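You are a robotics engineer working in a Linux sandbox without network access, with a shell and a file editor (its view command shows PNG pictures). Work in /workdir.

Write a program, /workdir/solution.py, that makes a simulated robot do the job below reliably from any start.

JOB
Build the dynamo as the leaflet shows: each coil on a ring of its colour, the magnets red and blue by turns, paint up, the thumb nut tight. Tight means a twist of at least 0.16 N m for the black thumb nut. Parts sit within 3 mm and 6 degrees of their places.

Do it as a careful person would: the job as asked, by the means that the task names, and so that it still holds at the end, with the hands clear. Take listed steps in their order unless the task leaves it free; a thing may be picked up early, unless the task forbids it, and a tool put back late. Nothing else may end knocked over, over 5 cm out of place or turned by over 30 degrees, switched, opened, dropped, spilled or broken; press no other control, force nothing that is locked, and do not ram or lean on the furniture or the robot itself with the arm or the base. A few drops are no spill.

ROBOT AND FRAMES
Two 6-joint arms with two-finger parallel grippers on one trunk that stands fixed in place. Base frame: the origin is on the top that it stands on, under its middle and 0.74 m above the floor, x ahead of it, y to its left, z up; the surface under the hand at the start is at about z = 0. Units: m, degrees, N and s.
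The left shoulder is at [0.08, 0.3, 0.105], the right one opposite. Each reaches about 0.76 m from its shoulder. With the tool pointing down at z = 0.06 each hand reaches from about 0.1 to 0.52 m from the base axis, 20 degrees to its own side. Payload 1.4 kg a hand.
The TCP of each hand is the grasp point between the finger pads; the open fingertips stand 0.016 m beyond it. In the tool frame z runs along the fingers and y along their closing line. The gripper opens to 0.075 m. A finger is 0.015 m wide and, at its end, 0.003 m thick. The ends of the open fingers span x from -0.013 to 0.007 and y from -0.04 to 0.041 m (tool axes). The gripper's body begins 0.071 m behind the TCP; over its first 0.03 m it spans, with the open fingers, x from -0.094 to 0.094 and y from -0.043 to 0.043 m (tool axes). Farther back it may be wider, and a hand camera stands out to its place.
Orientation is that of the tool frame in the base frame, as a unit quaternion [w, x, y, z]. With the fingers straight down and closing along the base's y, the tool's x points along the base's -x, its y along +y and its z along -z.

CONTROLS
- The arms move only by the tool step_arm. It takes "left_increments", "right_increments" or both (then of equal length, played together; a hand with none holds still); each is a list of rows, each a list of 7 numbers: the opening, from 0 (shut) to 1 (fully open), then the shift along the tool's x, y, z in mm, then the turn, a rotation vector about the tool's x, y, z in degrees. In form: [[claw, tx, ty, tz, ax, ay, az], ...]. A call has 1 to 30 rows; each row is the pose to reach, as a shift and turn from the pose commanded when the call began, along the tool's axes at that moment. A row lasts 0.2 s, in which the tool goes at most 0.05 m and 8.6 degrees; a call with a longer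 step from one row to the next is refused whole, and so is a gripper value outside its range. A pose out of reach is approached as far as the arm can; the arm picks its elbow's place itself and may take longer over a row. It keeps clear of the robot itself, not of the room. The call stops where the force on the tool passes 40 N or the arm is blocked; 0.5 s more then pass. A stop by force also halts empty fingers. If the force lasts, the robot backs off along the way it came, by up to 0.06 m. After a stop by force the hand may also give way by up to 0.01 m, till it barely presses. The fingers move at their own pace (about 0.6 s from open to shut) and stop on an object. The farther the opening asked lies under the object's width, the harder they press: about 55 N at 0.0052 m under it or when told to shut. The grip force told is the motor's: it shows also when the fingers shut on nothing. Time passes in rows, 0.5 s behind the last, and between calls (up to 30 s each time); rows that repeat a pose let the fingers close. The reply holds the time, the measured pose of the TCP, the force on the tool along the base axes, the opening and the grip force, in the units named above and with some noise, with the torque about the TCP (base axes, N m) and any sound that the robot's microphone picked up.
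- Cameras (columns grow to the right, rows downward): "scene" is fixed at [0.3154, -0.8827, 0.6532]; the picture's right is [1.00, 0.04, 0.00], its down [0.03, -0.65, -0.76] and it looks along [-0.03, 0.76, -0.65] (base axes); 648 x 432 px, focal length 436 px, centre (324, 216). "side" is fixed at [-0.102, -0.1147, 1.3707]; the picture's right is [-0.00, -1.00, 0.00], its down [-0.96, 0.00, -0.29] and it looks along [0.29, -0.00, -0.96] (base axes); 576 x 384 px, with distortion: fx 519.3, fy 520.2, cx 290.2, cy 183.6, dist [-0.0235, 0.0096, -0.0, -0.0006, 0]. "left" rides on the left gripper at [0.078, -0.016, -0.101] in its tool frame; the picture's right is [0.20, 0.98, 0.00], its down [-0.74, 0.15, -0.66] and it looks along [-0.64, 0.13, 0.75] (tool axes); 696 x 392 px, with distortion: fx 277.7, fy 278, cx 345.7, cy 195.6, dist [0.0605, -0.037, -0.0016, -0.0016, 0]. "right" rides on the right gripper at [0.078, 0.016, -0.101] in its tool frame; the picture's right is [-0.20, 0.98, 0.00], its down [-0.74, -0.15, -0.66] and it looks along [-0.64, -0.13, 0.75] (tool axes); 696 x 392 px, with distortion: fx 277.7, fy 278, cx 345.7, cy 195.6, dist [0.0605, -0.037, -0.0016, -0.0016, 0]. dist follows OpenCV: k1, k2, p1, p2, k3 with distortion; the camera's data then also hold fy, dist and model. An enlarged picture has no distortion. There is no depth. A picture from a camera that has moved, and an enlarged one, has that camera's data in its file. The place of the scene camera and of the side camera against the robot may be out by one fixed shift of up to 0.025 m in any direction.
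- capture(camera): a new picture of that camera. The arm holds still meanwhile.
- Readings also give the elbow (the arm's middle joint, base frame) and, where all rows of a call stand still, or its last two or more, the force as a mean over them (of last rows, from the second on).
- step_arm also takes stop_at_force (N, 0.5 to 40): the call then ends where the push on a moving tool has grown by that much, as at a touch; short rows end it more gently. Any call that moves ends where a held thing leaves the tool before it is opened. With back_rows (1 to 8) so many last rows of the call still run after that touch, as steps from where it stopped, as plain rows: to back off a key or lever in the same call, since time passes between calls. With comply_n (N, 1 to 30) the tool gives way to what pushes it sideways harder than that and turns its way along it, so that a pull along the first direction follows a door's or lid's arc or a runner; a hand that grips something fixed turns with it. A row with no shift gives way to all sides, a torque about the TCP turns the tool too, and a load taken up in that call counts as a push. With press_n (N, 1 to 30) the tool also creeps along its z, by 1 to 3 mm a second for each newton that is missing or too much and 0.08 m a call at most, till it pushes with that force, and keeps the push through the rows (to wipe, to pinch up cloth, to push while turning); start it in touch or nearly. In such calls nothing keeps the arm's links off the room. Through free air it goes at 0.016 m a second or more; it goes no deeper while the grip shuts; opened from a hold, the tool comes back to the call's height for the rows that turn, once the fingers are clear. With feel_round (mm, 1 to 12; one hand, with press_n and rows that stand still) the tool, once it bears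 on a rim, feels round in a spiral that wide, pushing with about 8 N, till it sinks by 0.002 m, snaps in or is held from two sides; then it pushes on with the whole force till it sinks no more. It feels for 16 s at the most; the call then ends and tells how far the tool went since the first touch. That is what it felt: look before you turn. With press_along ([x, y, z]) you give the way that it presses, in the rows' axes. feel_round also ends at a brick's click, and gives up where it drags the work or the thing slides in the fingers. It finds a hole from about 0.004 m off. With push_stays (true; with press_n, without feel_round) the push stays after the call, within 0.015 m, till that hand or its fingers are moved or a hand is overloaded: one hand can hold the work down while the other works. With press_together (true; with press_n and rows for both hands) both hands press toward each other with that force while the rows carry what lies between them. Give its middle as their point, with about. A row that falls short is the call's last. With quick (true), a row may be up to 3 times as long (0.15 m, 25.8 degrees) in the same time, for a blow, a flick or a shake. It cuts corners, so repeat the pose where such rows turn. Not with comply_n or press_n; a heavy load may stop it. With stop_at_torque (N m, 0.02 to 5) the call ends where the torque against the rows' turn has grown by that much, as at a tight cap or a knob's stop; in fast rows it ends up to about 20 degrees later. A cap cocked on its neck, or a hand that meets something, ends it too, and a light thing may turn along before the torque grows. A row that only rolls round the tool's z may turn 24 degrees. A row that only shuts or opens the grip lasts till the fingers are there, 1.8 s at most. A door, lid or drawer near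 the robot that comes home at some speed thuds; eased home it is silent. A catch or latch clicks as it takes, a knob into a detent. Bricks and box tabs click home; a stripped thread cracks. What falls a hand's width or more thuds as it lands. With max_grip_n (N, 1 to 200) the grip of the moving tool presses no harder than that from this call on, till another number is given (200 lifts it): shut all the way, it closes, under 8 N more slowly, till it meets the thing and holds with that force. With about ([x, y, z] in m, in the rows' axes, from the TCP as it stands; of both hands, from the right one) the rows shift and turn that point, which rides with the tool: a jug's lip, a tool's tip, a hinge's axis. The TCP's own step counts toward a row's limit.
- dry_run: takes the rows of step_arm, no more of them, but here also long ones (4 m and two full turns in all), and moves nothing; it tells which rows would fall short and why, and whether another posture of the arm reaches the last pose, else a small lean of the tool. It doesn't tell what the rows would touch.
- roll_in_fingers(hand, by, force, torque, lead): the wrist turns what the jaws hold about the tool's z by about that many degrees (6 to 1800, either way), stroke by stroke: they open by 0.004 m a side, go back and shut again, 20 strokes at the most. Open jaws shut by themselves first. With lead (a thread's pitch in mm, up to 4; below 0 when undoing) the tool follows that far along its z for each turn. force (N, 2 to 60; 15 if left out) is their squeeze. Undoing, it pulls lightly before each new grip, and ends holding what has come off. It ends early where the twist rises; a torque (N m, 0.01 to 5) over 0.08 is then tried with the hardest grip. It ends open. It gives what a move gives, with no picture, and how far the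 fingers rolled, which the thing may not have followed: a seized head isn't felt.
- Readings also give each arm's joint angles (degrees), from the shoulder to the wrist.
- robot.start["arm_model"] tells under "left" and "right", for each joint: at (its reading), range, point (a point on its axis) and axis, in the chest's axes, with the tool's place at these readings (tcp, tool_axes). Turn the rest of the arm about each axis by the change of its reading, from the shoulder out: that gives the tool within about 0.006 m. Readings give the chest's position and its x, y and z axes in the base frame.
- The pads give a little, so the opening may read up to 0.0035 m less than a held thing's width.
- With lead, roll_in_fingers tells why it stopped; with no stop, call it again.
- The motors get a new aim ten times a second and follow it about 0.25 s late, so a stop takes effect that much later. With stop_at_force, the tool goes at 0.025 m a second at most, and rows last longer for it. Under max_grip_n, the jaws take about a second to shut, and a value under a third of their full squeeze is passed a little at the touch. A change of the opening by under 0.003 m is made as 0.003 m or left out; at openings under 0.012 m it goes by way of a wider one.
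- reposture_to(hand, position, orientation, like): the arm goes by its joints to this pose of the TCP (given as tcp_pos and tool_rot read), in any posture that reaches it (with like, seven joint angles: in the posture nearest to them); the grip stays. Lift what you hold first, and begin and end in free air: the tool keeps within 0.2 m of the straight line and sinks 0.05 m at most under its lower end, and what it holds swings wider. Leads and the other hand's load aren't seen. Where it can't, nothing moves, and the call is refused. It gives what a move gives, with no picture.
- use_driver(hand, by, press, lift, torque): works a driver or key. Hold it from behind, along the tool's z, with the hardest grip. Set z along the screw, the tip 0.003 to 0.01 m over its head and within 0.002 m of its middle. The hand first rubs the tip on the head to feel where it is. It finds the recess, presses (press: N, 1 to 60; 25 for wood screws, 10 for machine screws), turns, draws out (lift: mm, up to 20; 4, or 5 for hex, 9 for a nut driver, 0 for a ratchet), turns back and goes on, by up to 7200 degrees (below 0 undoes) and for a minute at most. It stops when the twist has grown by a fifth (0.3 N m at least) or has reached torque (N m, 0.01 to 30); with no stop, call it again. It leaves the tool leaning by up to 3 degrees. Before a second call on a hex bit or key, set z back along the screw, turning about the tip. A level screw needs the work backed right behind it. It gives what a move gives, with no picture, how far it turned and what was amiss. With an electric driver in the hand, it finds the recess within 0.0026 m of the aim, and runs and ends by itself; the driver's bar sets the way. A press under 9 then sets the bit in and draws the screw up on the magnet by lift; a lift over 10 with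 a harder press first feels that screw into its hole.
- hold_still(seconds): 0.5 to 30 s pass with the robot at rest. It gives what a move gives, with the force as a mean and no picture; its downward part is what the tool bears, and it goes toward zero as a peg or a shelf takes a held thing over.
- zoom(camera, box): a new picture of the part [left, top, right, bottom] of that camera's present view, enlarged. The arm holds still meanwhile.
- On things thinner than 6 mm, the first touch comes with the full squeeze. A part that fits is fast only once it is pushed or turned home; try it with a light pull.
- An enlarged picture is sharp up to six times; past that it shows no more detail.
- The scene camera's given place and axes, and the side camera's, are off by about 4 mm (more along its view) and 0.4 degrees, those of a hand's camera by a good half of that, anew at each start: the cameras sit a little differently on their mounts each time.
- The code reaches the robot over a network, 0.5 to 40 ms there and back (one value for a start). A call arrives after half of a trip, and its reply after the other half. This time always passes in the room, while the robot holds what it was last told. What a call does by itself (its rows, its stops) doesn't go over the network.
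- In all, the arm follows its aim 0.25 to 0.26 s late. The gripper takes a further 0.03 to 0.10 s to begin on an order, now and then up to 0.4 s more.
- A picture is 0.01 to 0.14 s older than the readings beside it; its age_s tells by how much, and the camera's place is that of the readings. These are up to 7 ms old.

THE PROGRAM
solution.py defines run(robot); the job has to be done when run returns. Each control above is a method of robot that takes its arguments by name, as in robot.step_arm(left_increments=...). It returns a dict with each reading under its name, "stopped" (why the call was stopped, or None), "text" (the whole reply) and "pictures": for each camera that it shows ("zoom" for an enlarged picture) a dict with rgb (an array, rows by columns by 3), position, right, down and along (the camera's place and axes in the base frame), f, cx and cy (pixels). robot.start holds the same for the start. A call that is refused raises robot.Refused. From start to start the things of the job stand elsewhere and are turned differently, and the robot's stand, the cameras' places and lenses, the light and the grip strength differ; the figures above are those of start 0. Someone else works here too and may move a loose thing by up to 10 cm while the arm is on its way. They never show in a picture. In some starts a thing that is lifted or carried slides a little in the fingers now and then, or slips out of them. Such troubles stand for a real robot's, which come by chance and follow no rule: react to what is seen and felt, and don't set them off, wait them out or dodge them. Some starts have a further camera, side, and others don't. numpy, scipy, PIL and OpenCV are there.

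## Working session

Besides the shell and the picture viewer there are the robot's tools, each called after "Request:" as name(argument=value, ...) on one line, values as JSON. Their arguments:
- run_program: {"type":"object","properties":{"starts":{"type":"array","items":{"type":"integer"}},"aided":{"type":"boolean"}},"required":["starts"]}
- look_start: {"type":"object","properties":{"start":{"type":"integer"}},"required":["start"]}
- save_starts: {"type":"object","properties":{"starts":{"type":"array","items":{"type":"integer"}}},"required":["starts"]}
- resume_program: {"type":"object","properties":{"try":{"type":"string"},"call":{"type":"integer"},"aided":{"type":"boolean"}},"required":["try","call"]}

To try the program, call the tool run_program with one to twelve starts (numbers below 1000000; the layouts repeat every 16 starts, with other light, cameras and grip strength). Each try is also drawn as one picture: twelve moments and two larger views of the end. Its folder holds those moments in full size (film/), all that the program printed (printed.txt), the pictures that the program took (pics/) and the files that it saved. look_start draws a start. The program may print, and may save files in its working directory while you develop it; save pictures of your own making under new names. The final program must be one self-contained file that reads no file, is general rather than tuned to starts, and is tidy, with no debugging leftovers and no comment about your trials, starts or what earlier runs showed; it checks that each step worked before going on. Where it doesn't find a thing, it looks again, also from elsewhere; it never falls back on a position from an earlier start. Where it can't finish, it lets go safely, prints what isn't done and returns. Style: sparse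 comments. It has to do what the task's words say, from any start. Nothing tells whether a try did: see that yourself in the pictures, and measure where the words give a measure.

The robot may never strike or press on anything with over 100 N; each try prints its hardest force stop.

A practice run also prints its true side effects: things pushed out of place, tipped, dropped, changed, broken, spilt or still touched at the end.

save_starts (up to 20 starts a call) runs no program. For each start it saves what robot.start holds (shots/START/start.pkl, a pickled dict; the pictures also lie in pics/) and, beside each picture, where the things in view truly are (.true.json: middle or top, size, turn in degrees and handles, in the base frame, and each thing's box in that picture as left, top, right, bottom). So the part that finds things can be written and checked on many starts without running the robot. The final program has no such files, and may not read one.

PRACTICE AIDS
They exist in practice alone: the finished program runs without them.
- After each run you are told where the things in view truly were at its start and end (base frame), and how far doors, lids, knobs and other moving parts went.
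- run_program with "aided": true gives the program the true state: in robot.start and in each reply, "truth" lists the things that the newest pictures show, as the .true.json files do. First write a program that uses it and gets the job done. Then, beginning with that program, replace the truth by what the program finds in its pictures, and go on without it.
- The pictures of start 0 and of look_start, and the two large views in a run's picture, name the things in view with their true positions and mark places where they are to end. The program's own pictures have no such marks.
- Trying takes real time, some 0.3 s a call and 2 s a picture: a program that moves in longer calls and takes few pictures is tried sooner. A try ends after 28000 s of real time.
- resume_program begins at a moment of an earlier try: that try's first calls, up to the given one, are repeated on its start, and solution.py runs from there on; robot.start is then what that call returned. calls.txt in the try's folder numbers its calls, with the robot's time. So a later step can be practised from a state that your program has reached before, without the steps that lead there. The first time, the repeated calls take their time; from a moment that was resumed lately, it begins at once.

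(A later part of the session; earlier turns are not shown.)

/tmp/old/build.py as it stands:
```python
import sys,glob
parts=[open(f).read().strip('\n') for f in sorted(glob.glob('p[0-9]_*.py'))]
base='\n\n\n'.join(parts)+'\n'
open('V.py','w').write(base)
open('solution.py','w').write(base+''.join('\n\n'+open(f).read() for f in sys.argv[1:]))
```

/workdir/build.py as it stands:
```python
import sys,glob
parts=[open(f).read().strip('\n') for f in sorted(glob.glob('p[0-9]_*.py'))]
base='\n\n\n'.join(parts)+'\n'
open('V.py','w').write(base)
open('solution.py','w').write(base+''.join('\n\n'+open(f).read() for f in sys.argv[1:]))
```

```bash
cd /workdir && python3 build.py && sed -n 1,620p solution.py
```

```text
"""Builds the pedal desk dynamo. Lengths are in mm; a pose is a 4 x 4 matrix."""
import re
from collections import namedtuple
from functools import lru_cache
from itertools import combinations, product

import cv2
import numpy as np
from scipy.ndimage import gaussian_filter1d, minimum_filter1d
from scipy.optimize import linear_sum_assignment
from scipy.spatial.transform import Rotation

UP = np.array([0.0, 0.0, 1.0])


class Trouble(Exception):
    """A step did not work and may be tried again."""


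class GiveUp(Exception):
    """The job cannot be finished."""


def frame(place=(0, 0, 0), axes=None):
    pose = np.eye(4)
    pose[:3, 3] = place
    if axes is not None:
        pose[:3, :3] = axes
    return pose


def raised(pose, mm):
    return frame(UP * mm) @ pose


def turn(vector):
    return cv2.Rodrigues(np.asarray(vector, float))[0]


def turn_of(axes):
    return Rotation.from_matrix(axes[:3, :3]).as_rotvec()


def about_z(degrees):
    return turn([0, 0, np.radians(degrees)])


def between(a, b):
    """The shortest turn that takes the direction a to b."""
    axis = np.cross(a, b)
    size = np.linalg.norm(axis)
    return turn((axis / size if size > 1e-9 else np.array([1.0, 0, 0])) * np.arctan2(size, a @ b))


def angle(a, b):
    return np.degrees(np.arctan2(np.linalg.norm(np.cross(a, b)), a @ b))


def inverse(pose):
    return frame(-pose[:3, :3].T @ pose[:3, 3], pose[:3, :3].T)


def apply(pose, points):
    return np.asarray(points, float) @ pose[:3, :3].T + pose[:3, 3]


def wrap(degrees, period=360):
    return (degrees + period / 2) % period - period / 2


def bearing_of(vector):
    return np.degrees(np.arctan2(vector[1], vector[0]))


def polar(radius, degrees, z=0.0):
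    a = np.radians(degrees)
    return np.stack(np.broadcast_arrays(radius * np.cos(a), radius * np.sin(a), z), -1)


def apart(a, b):
    return float(np.hypot(a[0] - b[0], a[1] - b[1]))


# A rim is a level circle on a part (origin: the middle of its foot). The part's own colour is
# found `inset` mm from it. `arc` is the stretch in view: its middle, counted from the side
# that faces the camera, and its half width. Only plain rims serve for the first, wide search.
Rim = namedtuple('Rim', 'radius z inset arc plain rough x y', defaults=(True, 0.0, 0.0, 0.0))
Solid = namedtuple('Solid', 'x y radius foot top')
Probe = namedtuple('Probe', 'tone radius z arc x y', defaults=(0.0, 0.0))
Shape = namedtuple('Shape', 'radius height rims probes solids', defaults=((),))
ALL, NEAR, FAR = (0, 180), (0, 62), (180, 85)

PLATE_TOP, PEG_TOP, SHAFT_TOP = 12.0, 32.0, 73.3
DISC_TOP, POCKET_TOP = 3.8, 10.9
PEGS = polar(54.0, np.arange(6) * 60.0)
POCKETS = polar(55.0, np.arange(4) * 90.0)


def coil_shape(colour):
    rims = [Rim(18, 18, -5, FAR), Rim(7.5, 18, 5, ALL), Rim(18, 18, -5, NEAR, False),
            Rim(18, 16, None, NEAR, False), Rim(18, 0, None, NEAR, False)]
    return Shape(18, 18, rims, [[Probe(colour, 10, 18, ALL), Probe(colour, 16, 18, ALL)],
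                                [Probe('-' + colour, 21, 18, FAR)]])


def magnet_shape(colour):
    rims = [Rim(12.5, 15, -4, FAR), Rim(12.5, 5.7, -2.5, NEAR), Rim(12.5, 15, -4, NEAR, False),
            Rim(12.33, 0, None, NEAR, False)]
    return Shape(12.5, 16, rims, [[Probe(colour, 4, 16, ALL), Probe(colour, 10.5, 16, ALL)],
                                  [Probe('-' + colour, 15, 16, FAR), Probe('-' + colour, 12.5, 2, NEAR)]])


def stator_shape():
    rims = [Rim(83.27, PLATE_TOP, -3, ALL, False)]
    for x, y, _ in PEGS:
        rims += [Rim(22.6, PLATE_TOP, -2.5, ALL, x=x, y=y), Rim(14.15, PLATE_TOP, 2.5, ALL, False, x=x, y=y)]
    probes = [[Probe('paint', 20.3, PLATE_TOP, ALL, x, y) for x, y, _ in PEGS],
              [Probe('dark', 25, PLATE_TOP, ALL, x, y) for x, y, _ in PEGS],
              [Probe('dark', 80, PLATE_TOP, ALL)], [Probe('-dark', 88, PLATE_TOP, FAR), Probe('-dark', 90, 0, NEAR)]]
    solids = [Solid(0, 0, 5, 0, SHAFT_TOP)] + [Solid(x, y, 6.75, 0, PEG_TOP) for x, y, _ in PEGS]
    return Shape(85, PLATE_TOP, rims, probes, solids)


def rotor_shape():
    rims = [Rim(75, DISC_TOP, -2, ALL), Rim(20.96, 26, -2.2, ALL), Rim(16.6, 26, 2.2, ALL)]
    for x, y, _ in POCKETS:
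        rims += [Rim(16.2, POCKET_TOP, -1.1, ALL, x=x, y=y), Rim(14, POCKET_TOP, 1.1, ALL, x=x, y=y)]
    probes = [[Probe('orange', 72, DISC_TOP, ALL), Probe('orange', 30, DISC_TOP, ALL)],
              [Probe('-orange', 79, DISC_TOP, FAR), Probe('-orange', 79, 0, NEAR)]]
    solids = [Solid(0, 0, 21, 0, 26)] + [Solid(x, y, 16.2, 0, POCKET_TOP) for x, y, _ in POCKETS]
    return Shape(75, DISC_TOP, rims, probes, solids)


SHAPES = {
    'stator': stator_shape(),
    'rotor': rotor_shape(),
    'yellow': coil_shape('yellow'), 'green': coil_shape('green'), 'white': coil_shape('white'),
    'red': magnet_shape('red'), 'blue': magnet_shape('blue'),
    'sleeve': Shape(9, 24, [Rim(9, 24, -1.5, ALL), Rim(6.05, 24, 1.5, NEAR), Rim(5.5, 23.3, -2, FAR),
                            Rim(9, 0, -2, NEAR)],
                    [[Probe('brass', 9, 4, (0, 45)), Probe('brass', 9, 12, (0, 45)), Probe('brass', 9, 20, (0, 45))],
                     [Probe('dim', 3, 24, ALL)], [Probe('-dark', 7.5, 24, ALL)],
                     [Probe('-brass', 12, 24, FAR), Probe('-brass', 12, 0, NEAR)]]),
    'bearing': Shape(15, 9, [Rim(12.55, 9, -2.1, ALL), Rim(8.3, 9, 2.1, ALL), Rim(5.55, 8.5, None, NEAR, False)],
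                     [[Probe('dark', 10.4, 9, ALL)], [Probe('-dark', 7, 9, ALL), Probe('-dark', 13.8, 9, ALL)]]),
    'nut': Shape(16, 15, [Rim(15.5, 15, -4, FAR, rough=0.5), Rim(5.4, 15, 4, ALL),
                          Rim(15.5, 4, -2, NEAR, rough=0.5)],
                 [[Probe('dark', 7.5, 15, ALL), Probe('dark', 13.5, 15, ALL)],
                  [Probe('-dark', 19, 15, FAR), Probe('-dark', 22, 2, NEAR)]]),
}

TONES = {
    'wood': lambda a, b, v: (abs(a) < 0.14) & (abs(b) < 0.24) & (v > -0.85),
    'yellow': lambda a, b, v: (abs(a) < 0.22) & (b > 0.45) & (v > 0.0),
    'green': lambda a, b, v: (a < -0.6) & (b > -0.2) & (v > -0.8),
    'white': lambda a, b, v: (a < -0.1) & (a > -0.45) & (b < -0.2) & (b > -0.65) & (v > 0.08),
    'paper': lambda a, b, v: (a < -0.08) & (a > -0.45) & (b < -0.2) & (b > -0.65) & (v > -0.5),
    'red': lambda a, b, v: (a > 0.45) & (b < 0.05) & (v > -0.9),
    'blue': lambda a, b, v: (a < -0.3) & (b < -0.65),
    'orange': lambda a, b, v: (a > 0.38) & (b > 0.1),
    'brass': lambda a, b, v: (a > -0.08) & (a < 0.5) & (b > 0.3) & (v < 0.2),
    'dark': lambda a, b, v: (v < -0.75) & (abs(a) < 0.6),
    'dim': lambda a, b, v: v < -0.5,
    'gold': lambda a, b, v: (a > -0.25) & (a < 0.5) & (b > 0.3),
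    'moss': lambda a, b, v: (a < -0.55) & (b > -0.3) & (v > -1.5),
    'copper': lambda a, b, v: (a > 0.25) & (b > -0.1),
    'steel': lambda a, b, v: (abs(a + 0.2) < 0.25) & (abs(b + 0.35) < 0.3) & (v > -0.75),
    'black': lambda a, b, v: (abs(a + 0.1) < 0.45) & (b > -0.9) & ((v < -0.75) | (v < -0.15) & (b < -0.25)),
}


def log_tones(rgb):
    level = np.log(rgb + 8.0)
    return np.stack([level[..., 0] - level[..., 1], level[..., 1] - level[..., 2], level.max(-1)], -1)


class View:
    """A picture with its camera. `blind` marks what the robot's own hand hides, `known` other parts."""

    def __init__(self, picture, wood=None):
        self.rgb = np.asarray(picture['rgb'], np.float32)
        self.size = np.array(self.rgb.shape[1::-1])
        u, _, vt = np.linalg.svd(np.array([picture['right'], picture['down'], picture['along']], float).T)
        self.pose = frame(np.array(picture['position']) * 1000, u @ vt)
        self.reading, self.width = None, 0.0
        self.focal = np.array([picture['f'], picture.get('fy') or picture['f']], float)
        self.centre = np.array([picture['cx'], picture['cy']], float) - 0.5
        self.lens = picture.get('dist')
        self.blind, self.known = np.zeros((2, *self.rgb.shape[:2]), np.uint8)
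        self.tones = log_tones(cv2.GaussianBlur(self.rgb, (0, 0), 0.6))
        self.masks = {}
        self.wood = self.wood_tone() if wood is None else wood

    def wood_tone(self):
        tones = self.tones[::4, ::4].reshape(-1, 3)
        a, b, v = tones.T
        likely = (a > 0.08) & (a < 0.36) & (b > 0.2) & (b < 0.62) & (v > 4.1)
        return np.median(tones[likely], 0) if likely.sum() > 300 else np.array([0.21, 0.38, 4.9])

    @property
    def eye(self):
        return self.pose[:3, 3]

    def mask(self, tone):
        if tone not in self.masks:
            if tone[0] == '-':
                self.masks[tone] = ~self.mask(tone[1:])
            elif tone == 'paint':
                self.masks[tone] = self.any_of(('yellow', 'green', 'white'))
            else:
                self.masks[tone] = TONES[tone](*np.moveaxis(self.tones - self.wood, -1, 0))
        return self.masks[tone]

    def any_of(self, tones):
        return np.any([self.mask(tone) for tone in tones], 0)

    def bend(self, flat):
        if self.lens is None:
            return flat
        k1, k2, p1, p2, k3 = self.lens
        x, y = np.clip(flat[..., 0], -2, 2), np.clip(flat[..., 1], -2, 2)
        r2 = np.minimum(x * x + y * y, 2.3)
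        gain = r2 * (k1 + r2 * (k2 + r2 * k3))
        return flat + np.stack([x * gain + 2 * p1 * x * y + p2 * (r2 + 2 * x * x),
                                y * gain + 2 * p2 * x * y + p1 * (r2 + 2 * y * y)], -1)

    def project(self, points):
        seen = (points - self.eye) @ self.pose[:3, :3]
        return self.bend(seen[..., :2] / np.maximum(seen[..., 2:], 1.0)) * self.focal + self.centre

    def on_level(self, pixels, z):
        bent = (np.asarray(pixels, float) - self.centre) / self.focal
        flat = bent
        for _ in range(4):
            flat = flat + bent - self.bend(flat)
        rays = np.concatenate([flat, np.ones_like(flat[..., :1])], -1) @ self.pose[:3, :3].T
        return self.eye + rays * (z - self.eye[2]) / np.minimum(rays[..., 2:], -0.02)

    def scale_at(self, point):
        return self.focal[0] / max((point - self.eye) @ self.pose[:3, 2], 1.0)

    def lookup(self, pixels):
        """Row and column of each pixel, and whether the picture shows it."""
        whole = np.rint(np.clip(pixels, -9, 9999)).astype(int)
        inside = ((whole >= 2) & (whole < self.size - 2)).all(-1)
        cols, rows = np.moveaxis(np.clip(whole, 0, self.size - 1), -1, 0)
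        return rows, cols, inside & (self.blind[rows, cols] == 0)

    def colours(self, pixels):
        pixels = pixels.astype(np.float32)
        return cv2.remap(self.rgb, pixels[..., 0], pixels[..., 1], cv2.INTER_LINEAR, borderMode=cv2.BORDER_REPLICATE)

    def silhouette(self, points):
        hull = cv2.convexHull(np.clip(self.project(points), -5000, 5000).astype(np.int32))
        return cv2.fillConvexPoly(np.zeros_like(self.blind), hull, 1)

    def cover(self, points):
        self.blind |= self.silhouette(points)

    def explain(self, points, tones):
        """Marks as known what shows one of the tones within the outline of the points."""
        self.known |= cv2.dilate(self.silhouette(points) & self.any_of(tones), np.ones((3, 3), np.uint8))

    def unexplained(self, pixels):
        rows, cols, shown = self.lookup(pixels)
        return rows, cols, shown & (self.known[rows, cols] == 0)


def hidden(points, eye, solids, margin=0.6):
    """Which points lie behind one of the upright cylinders, seen from the eye."""
    rise = np.maximum(eye[2] - points[..., 2], 1.0)
    way = eye[:2] - points[..., :2]
    result = np.zeros(points.shape[:-1], bool)
    for x, y, radius, foot, top in solids:
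        offset = np.array([x, y]) - points[..., :2]
        first = np.maximum(foot - points[..., 2], 0) / rise
        last = (top - points[..., 2]) / rise
        share = np.clip((offset * way).sum(-1) / np.maximum((way * way).sum(-1), 1e-6), first, last)
        gap = np.linalg.norm(offset - share[..., None] * way, axis=-1)
        result |= (last > first + 1e-3) & (gap < radius + margin)
    return result


def arc_angles(item, eye, count):
    middle, half = item.arc
    return bearing_of(eye[:2] - (item.x, item.y)) + middle + half * (2 * np.arange(count) + 1 - count) / count


def likeness(view, groups, pose, shifts, solids=()):
    """How well the tones round each shifted place match the probes, from 0 to 1."""
    eye = apply(inverse(pose), view.eye)
    score = np.ones(len(shifts))
    for group in groups:
        hits, seen, total = np.zeros(len(shifts)), np.zeros(len(shifts)), 0
        for probe in group:
            count = int(np.clip(probe.radius * probe.arc[1] / 150, 5, 28))
            points = polar(probe.radius, arc_angles(probe, eye, count), probe.z) + (probe.x, probe.y, 0)
            points = points[~hidden(points, eye, solids, 0.0)]
            rows, cols, shown = view.lookup(view.project(apply(pose, points[None] + shifts[:, None])))
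            hits += (view.mask(probe.tone)[rows, cols] & shown).sum(1)
            seen += shown.sum(1)
            total += len(points)
        score *= hits / np.maximum(seen, max(0.35 * total, 1))
    return score


def outline_match(view, rims, pose, shifts, width, solids=()):
    """How much of the rims has an edge within `width` mm at each shifted place, from 0 to 1."""
    eye = apply(inverse(pose), view.eye)
    sides = []
    for rim in rims:
        angles = arc_angles(rim, eye, 16)
        points = np.array([polar(rim.radius + side * (width + rim.rough), angles, rim.z) for side in (-1, 1)])
        points += (rim.x, rim.y, 0)
        sides.append(points[:, ~hidden(points.mean(0), eye, solids)])
    pixels = [view.project(apply(pose, points[None] + shifts[:, None])) for points in np.concatenate(sides, 1)]
    if not pixels[0].size:
        return np.zeros(len(shifts))
    shown = view.lookup(pixels[0])[2] & view.lookup(pixels[1])[2]
    contrast = np.linalg.norm(view.colours(pixels[0]) - view.colours(pixels[1]), axis=-1)
    return (shown * contrast ** 2 / (contrast ** 2 + 200)).sum(1) / np.maximum(shown.sum(1), shown.shape[1] / 2)


def grid(span, step):
    line = np.arange(-round(span / step), round(span / step) + 1) * step
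    return np.stack([*np.meshgrid(line, line), np.zeros((len(line),) * 2)], -1).reshape(-1, 3)


def best_shift(view, groups, pose, span, step, solids=()):
    """Slides the probes over the part's own level; gives the best pose and its score."""
    shifts = grid(span, step)
    score = likeness(view, groups, pose, shifts, solids)
    best = shifts[np.argmax(score)]
    plateau = (score >= score.max() - 0.03) & (np.linalg.norm(shifts - best, axis=1) < 4 * step)
    return pose @ frame(shifts[plateau].mean(0)), float(score.max())


def height_over(view, tone, radius, pose):
    """How far above its place a part stands whose seat fixes its axis, from the far edge of its top."""
    heights = np.arange(-4, 12, 0.5)
    probes = [[Probe(tone, radius - 1.3, 15, ALL)], [Probe('-' + tone, radius + 1.3, 15, FAR)]]
    score = likeness(view, probes, pose, heights[:, None] * UP)
    return heights[score > score.max() - 0.1].mean() if score.max() > 0.7 else None
< truncated lines 344-350 >
    angles = arc_angles(rim, eye, int(np.clip(rim.radius * scale * rim.arc[1] / 110, 12, 96)))
    points = polar(rim.radius, angles, rim.z) + middle
    pixels = view.project(apply(pose, points))
    tangent = view.project(apply(pose, polar(rim.radius, angles + 0.1, rim.z) + middle)) - pixels
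    tangent /= np.maximum(np.linalg.norm(tangent, axis=1, keepdims=True), 1e-9)
    normal = np.stack([-tangent[:, 1], tangent[:, 0]], -1) * np.sign(rim.inset or 1)
    span = max((reach + rim.rough) * scale, 1.5)
    shown = ~hidden(points, eye, solids)
    for side in (-1, 0, 1):
        shown &= view.lookup(pixels + side * min(span, 4) * normal)[2]
    if shown.sum() < 3:
        return np.zeros((0, 3)), np.zeros((0, 2)), np.zeros((0, 2)), np.zeros(0, bool)
    points, pixels, tangent, normal, angles = (v[shown] for v in (points, pixels, tangent, normal, angles))
    step = max(0.5, span / 16)
    steps = np.arange(-int(span / step) - 7, int(span / step) + 8) * step
    line = pixels[:, None] + steps[None, :, None] * normal[:, None]
    profile = sum(view.colours(line + side * tangent[:, None]) for side in (-1, 0, 1)) / 3
    slope = np.linalg.norm(profile[:, 8:-4] - profile[:, 4:-8], axis=2)
    weight = np.exp(-0.7 * (steps[6:-6] / span) ** 2) * view.lookup(line[:, 6:-6])[2]
    if rim.inset:
        face = view.colours(view.project(apply(pose, polar(rim.radius + rim.inset, angles, rim.z) + middle))[None])
        off = log_tones(profile[:, :-12] + 20) - log_tones(np.median(face[0], 0) + 20)
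        weight = weight / (1 + ((off / (0.35, 0.35, 0.4)) ** 2).sum(-1))
    peak = (slope[:, 1:-1] >= slope[:, :-2]) & (slope[:, 1:-1] >= slope[:, 2:])
    worth = (slope * weight)[:, 1:-1] * peak
    row, at = np.arange(len(points)), worth.argmax(1) + 1
    before, top, after = (slope[row, at + k] for k in (-1, 0, 1))
    fine = np.clip(0.5 * (after - before) / np.maximum(2 * top - before - after, 1e-6), -1, 1)
    return points, pixels + (steps[at + 6] + fine * step)[:, None] * normal, normal, (top > 5) & (worth.max(1) > 0.7)


# The share of the points on the plain rims that lie on an edge, their number, and that share for all rims.
Fit = namedtuple('Fit', 'pose quality count support', defaults=(0.0, 0, 0.0))


def better(a, b):
    return b if b.quality + b.support > a.quality + a.support else a


def fit(view, shape, pose, reaches, slack=(8.0, 5.0), solids=()):
    """Fits the shape's rims to the edges in the view. `slack`: the trust in the pose, mm and degrees."""
    solids = list(shape.solids) + list(solids)
    stiffness = np.repeat([1 / slack[0], 1 / np.radians(slack[1])], 3)
    first, scale = pose, view.scale_at(pose[:3, 3])
    for reach in reaches:
        rims = [rim for rim in shape.rims if rim.plain or reach < 0.7]
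        edges = [find_edges(view, rim, pose, reach, solids) for rim in rims]
        points, pixels, normal, clear = (np.concatenate(column) for column in zip(*edges))
        sizes = [len(edge[0]) for edge in edges]
        rough = np.repeat([rim.rough for rim in rims], sizes)
        plain = np.repeat([rim.plain for rim in rims], sizes)
        spread = np.maximum(reach * scale / 4, 0.45) + 1.5 * rough * scale
        for _ in range(4):
            world = apply(pose, points)
            shown = view.project(world)
            miss = ((pixels - shown) * normal).sum(1)
            along = np.stack([((view.project(world + axis * 0.1) - shown) * normal).sum(1) * 10
                              for axis in np.eye(3)], -1)
            rows = np.hstack([along, np.cross(world - pose[:3, 3], along)])
            weight = clear / (spread ** 2 + miss ** 2) * spread ** 2 / (spread ** 2 + 0.3 * miss ** 2)
            drift = np.append(pose[:3, 3] - first[:3, 3], turn_of(pose[:3, :3] @ first[:3, :3].T))
            change = np.linalg.solve(np.diag(stiffness ** 2) + rows.T @ (rows * weight[:, None]),
                                     rows.T @ (miss * weight) - stiffness ** 2 * drift)
            pose = frame(pose[:3, 3] + change[:3], turn(change[3:]) @ pose[:3, :3])
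    good = clear & (abs(miss) < 0.6 + (0.08 + 1.4 * rough) * scale)
    return Fit(pose, (good & plain).sum() / max(plain.sum(), 1), int(plain.sum()), good.sum() / max(len(good), 1))


def locate(view, shape, pose, span, slack, solids=()):
    """The best fit of the shape within about `span` mm of the pose."""
    solids = list(solids)
    shifts = grid(span, 1.0)
    tone = likeness(view, shape.probes, pose, shifts, solids)
    hiding = solids + list(shape.solids)
    scores = []
    for depth in (0.0, -0.03, 0.03):
        start = frame((pose[:3, 3] - view.eye) * depth) @ pose
        match = outline_match(view, shape.rims, start, shifts * (1 + depth), 0.8, hiding)
        scores += [(score, start, shift * (1 + depth), shift)
                   for score, shift in zip(match * (3 + tone), shifts)]
    best, tried = Fit(pose), []
    for _, start, step, shift in sorted(scores, key=lambda score: -score[0]):
        if all(np.linalg.norm(shift - other) > 1.5 for other in tried):
            tried.append(shift)
            best = better(best, fit(view, shape, start @ frame(step), (1.5, 1.0, 0.6, 0.5), slack, solids))
            if min(best.quality, best.support + 0.15) > 0.88 or len(tried) > 5:
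                break
    return best


def locate_wheel(view, shape, pose, span, slack, solids=()):
    """For the stator and the rotor: the rims round the axis give the place, then the others the heading."""
    hub = [rim for rim in shape.rims if rim.x == rim.y == 0]
    first = [rim for rim in shape.rims if rim.x > 0 and abs(rim.y) < 1]
    count = (len(shape.rims) - len(hub)) // len(first)
    if span > 8:
        pose = best_shift(view, shape.probes[-2:], pose, span, max(span / 30, 1.5), solids)[0]
    pose = locate(view, shape._replace(rims=[rim._replace(plain=True) for rim in hub]), pose, 7, slack, solids).pose
    headings = np.arange(360) - 180 // count
    match = outline_match(view, [rim._replace(x=0, y=0) for rim in first], pose, polar(first[0].x, headings), 1.0)
    pose = pose @ frame(axes=about_z(headings[match.reshape(count, -1).sum(0).argmax()]))
    best = Fit(pose)
    for off in (0, 2.3, -2.3):
        best = better(best, fit(view, shape, pose @ frame(axes=about_z(off)), (1.5, 1, 0.6, 0.5), slack, solids))
        if best.quality > 0.88:
            break
    return best


def find(view, kind, pose, span, slack, solids=()):
    search = locate_wheel if kind in ('stator', 'rotor') else locate
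    return search(view, SHAPES[kind], pose, span, slack, solids)


# A part seen from any side: the tones that give it away, the least score of a true match, its
# cylinders (radius, foot, top), and bands of tone that face down (-1), outward (0) or up (1).
Band = namedtuple('Band', 'tone radius z facing')
Skin = namedtuple('Skin', 'tones least bodies bands')


def bands(tone, radii, heights, facing):
    return [Band(tone, radius, z, facing) for radius in radii for z in heights]


def both_ends(tone, radii, height):
    return bands(tone, radii, [0], -1) + bands(tone, radii, [height], 1)


def coil_skin(tone):
    return Skin((tone, 'copper'), 0.19, [(18, 0, 18)],
                both_ends(tone, [10, 15.5], 18) + bands(tone, [18], [1, 17], 0) + bands('copper', [17], [6, 9, 12], 0))


def magnet_skin(tone):
    return Skin((tone, 'black'), 0.23, [(12.5, 0, 15.5)],
                bands('black', [5, 10], [0], -1) + bands('black', [12.5], [2.5], 0)
                + bands(tone, [5, 10], [16], 1) + bands(tone, [12.5], [8, 13], 0))


SKINS = {
    'yellow': coil_skin('gold'), 'green': coil_skin('moss'), 'white': coil_skin('paper'),
    'red': magnet_skin('red'), 'blue': magnet_skin('blue'),
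    'sleeve': Skin(('gold',), 0.3, [(9, 0, 24)], both_ends('gold', [7.5], 24) + bands('gold', [9], [3, 9, 15, 21], 0)),
    'bearing': Skin(('steel', 'dark'), 0.27, [(15, 0, 9)],
                    both_ends('steel', [7, 13.8], 9) + both_ends('dark', [10, 11], 9)),
    'nut': Skin(('black',), 0.53, [(15.7, 4, 15), (9, 0, 4)],
                bands('black', [13], [4], -1) + bands('black', [7.5], [0], -1) + bands('black', [8, 13], [15], 1)
                + bands('black', [15], [7, 12], 0)),
    'rotor': Skin(('orange',), 0.2, [(75, 0, DISC_TOP), (21, DISC_TOP, 26)],
                  bands('orange', [35, 55, 70], [DISC_TOP], 1) + bands('orange', [19], [26], 1)
                  + bands('-orange', [3], [19], 1)),
}


def skin_match(views, skin, middles, axes, width):
    """How well parts with these middles and axes match the views in tone and outline, from 0 to 1."""
    half = max(top for _, _, top in skin.bodies) / 2
    toned, painted, samples, edged, outline = np.zeros((5, len(middles)))
    for view in views:
        sight = view.eye - middles
        distance = np.linalg.norm(sight, axis=1, keepdims=True)
        end_on = (sight * axes).sum(1, keepdims=True) / distance
        near = sight - axes * end_on * distance
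        near /= np.maximum(np.linalg.norm(near, axis=1, keepdims=True), 1e-6)
        across = np.cross(axes, near)

        def pixels(radius, angles, z):
            ring = polar(radius, angles)[None]
            return view.project(middles[:, None] + ring[..., :1] * near[:, None] + ring[..., 1:2] * across[:, None]
                                + (z - half + 0 * end_on)[..., None] * axes[:, None])

        for tone, radius, z, facing in skin.bands:
            angles = np.arange(0, 360, 45) if facing else np.linspace(-55, 55, 5)
            weight = np.maximum(facing * end_on, 0) if facing else np.sqrt(1 - np.minimum(end_on ** 2, 1))
            rows, cols, shown = view.unexplained(pixels(radius, angles, z))
            hits = (weight * view.mask(tone)[rows, cols] * shown).mean(1)
            toned += hits
            painted += hits * (tone == skin.tones[0])
            samples += (weight * np.maximum(shown, 0.3)).mean(1)
        way = np.sign(end_on)
        arcs = (np.linspace(110, 250, 7), way), (np.linspace(-70, 70, 7), -way), ((-88, 88), 0 * way)
        for radius, foot, top in skin.bodies:
            middle, reach = (foot + top) / 2, (top - foot) / 2
            for angles, side in arcs:
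                inner, outer = (pixels(radius + mm, angles, middle + side * (reach + mm)) for mm in (-width, width))
                shown = view.unexplained(inner)[2] & view.lookup(outer)[2]
                contrast = (np.log((view.colours(inner) + 12) / (view.colours(outer) + 12)) ** 2).sum(-1)
                edged += radius * (shown * contrast / (contrast + 0.15)).sum(1)
                outline += radius * np.maximum(shown, 0.3).sum(1)
    samples = np.maximum(samples, 1e-6)
    return (toned / samples) ** 2 * np.minimum(0.5 + 8 * painted / samples, 1) * edged / outline


def toned_places(views, kind, near):
    """Places in the air round `near` that show the part's tones in all views."""
    places = (grid(130, 4) + (*near[:2], 0) + np.arange(6, 76, 4)[:, None, None] * UP).reshape(-1, 3)
    worth, seen = np.ones(len(places)), np.zeros(len(places))
    for view in views:
        own = view.any_of(SKINS[kind].tones) & (view.blind == 0) & (view.known == 0)
        size = SHAPES[kind].radius * view.scale_at(near)
        inner, outer = (cv2.blur(np.float32(own), (1 + int(size * share),) * 2) for share in (1.3, 4))
        rows, cols, shown = view.lookup(view.project(places))
        worth = np.where(shown, np.minimum(worth, (inner - 0.7 * outer)[rows, cols]), worth)
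        seen += shown
    return places, worth * (seen > 1)


def gaps(points, posts):
    """The level distance from each point to each upright cylinder."""
    return np.hypot(points[:, :1] - posts[:, 0], points[:, 1:2] - posts[:, 1]) - posts[:, 2]


def locate_fallen(views, kind, near, bodies):
    """The best pose, in any attitude, of a part that has come to rest near a place, and its score.

    A random search that narrows down. `bodies` are the known things, which it may lie on but not in.
    """
    skin, random = SKINS[kind], np.random.default_rng(0)
    radius, half = SHAPES[kind].radius, max(top for _, _, top in skin.bodies) / 2

    def room_round(points):
        return np.hypot(np.maximum(gaps(points, bodies), 0), np.maximum(points[:, 2:] - bodies[:, 4], 0)).min(1)

    def afloat(middles, axes):
        lowest = middles[:, 2] - half * abs(axes[:, 2]) - radius * np.hypot(axes[:, 0], axes[:, 1])
        return lowest - ((gaps(middles, bodies) < radius) * bodies[:, 4]).max(1)

    places, worth = toned_places(views, kind, near)
    room = room_round(places)
    worth *= (room > 3) & ((places[:, 2] < radius + 6) | (room < radius + 25))
    places = places[np.argsort(-worth)[:np.clip((worth > 0.4 * worth.max()).sum(), 1, 1500)]]
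    middles = places[random.integers(len(places), size=12000)]
    axes = np.zeros_like(middles) + UP
    for mm, spread, width in ((1.5, 2, 3), (3, 0.4, 2.5), (2.5, 0.3, 2), (2, 0.2, 1.5), (1.3, 0.12, 1.2),
                              (0.8, 0.07, 1), (0.5, 0.04, 1)):
        moved = random.random((len(middles), 1)) > 0.05
        middles = middles + moved * random.normal(0, mm, middles.shape)
        axes = (axes + moved * random.normal(0, spread, axes.shape)) * np.sign(random.random(moved.shape) - 0.1)
        steep, room = abs(axes[:, 2]) > 0.7 * np.linalg.norm(axes, axis=1), room_round(middles)
        alone = room > np.hypot(radius, half) + 4
        square = alone | (random.random(len(axes)) < 0.2)
        axes[square] *= np.where(steep[square, None], UP, 1 - UP)
        axes /= np.linalg.norm(axes, axis=1, keepdims=True)
        rest = np.where(steep, half, radius)[alone]
        middles[alone, 2] = np.clip(middles[alone, 2], rest - 3, rest + 3)
        possible = (room > min(radius, half) - 3) & (steep | (kind != 'rotor'))
        likely = (0.88 + 0.12 * square) * np.interp(afloat(middles, axes), (3, 12), (1, 0.7))
        scores = skin_match(views, skin, middles, axes, width) * possible * likely
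        order = np.argsort(-scores)[:1500]
        cells = np.rint(np.hstack([middles[order] / (4 * mm), axes[order] / max(2 * spread, 0.3)]))
        kept = order[np.sort(np.unique(cells, axis=0, return_index=True)[1])[:int(60 * mm)]]
        score, middles, axes = scores[kept[0]], np.repeat(middles[kept], 40, 0), np.repeat(axes[kept], 40, 0)
    return frame(middles[0] - half * axes[0], between(UP, axes[0])), score


FLIP = np.diag([-1.0, 1.0, -1.0])
TIP, FULL_WIDTH = 16.0, 75.0
UPPER_ARM, FOREARM = 264.0, 252.2
Posture = namedtuple('Posture', 'points axes spare')


def pointing_down(yaw, lean=0.0):
    """Tool axes with the fingers down. The camera looks toward `yaw`; `lean` tips the fingers that way."""
    return about_z(yaw) @ turn([0, -np.radians(lean), 0]) @ FLIP


def finger_section(z):
    """The back edge and the thickness of a finger at this place along the tool."""
    return np.interp(z, (-56, 10, TIP), (-94, -10, -6)), np.interp(z, (-56, -8, TIP), (27, 7.2, 3))
```

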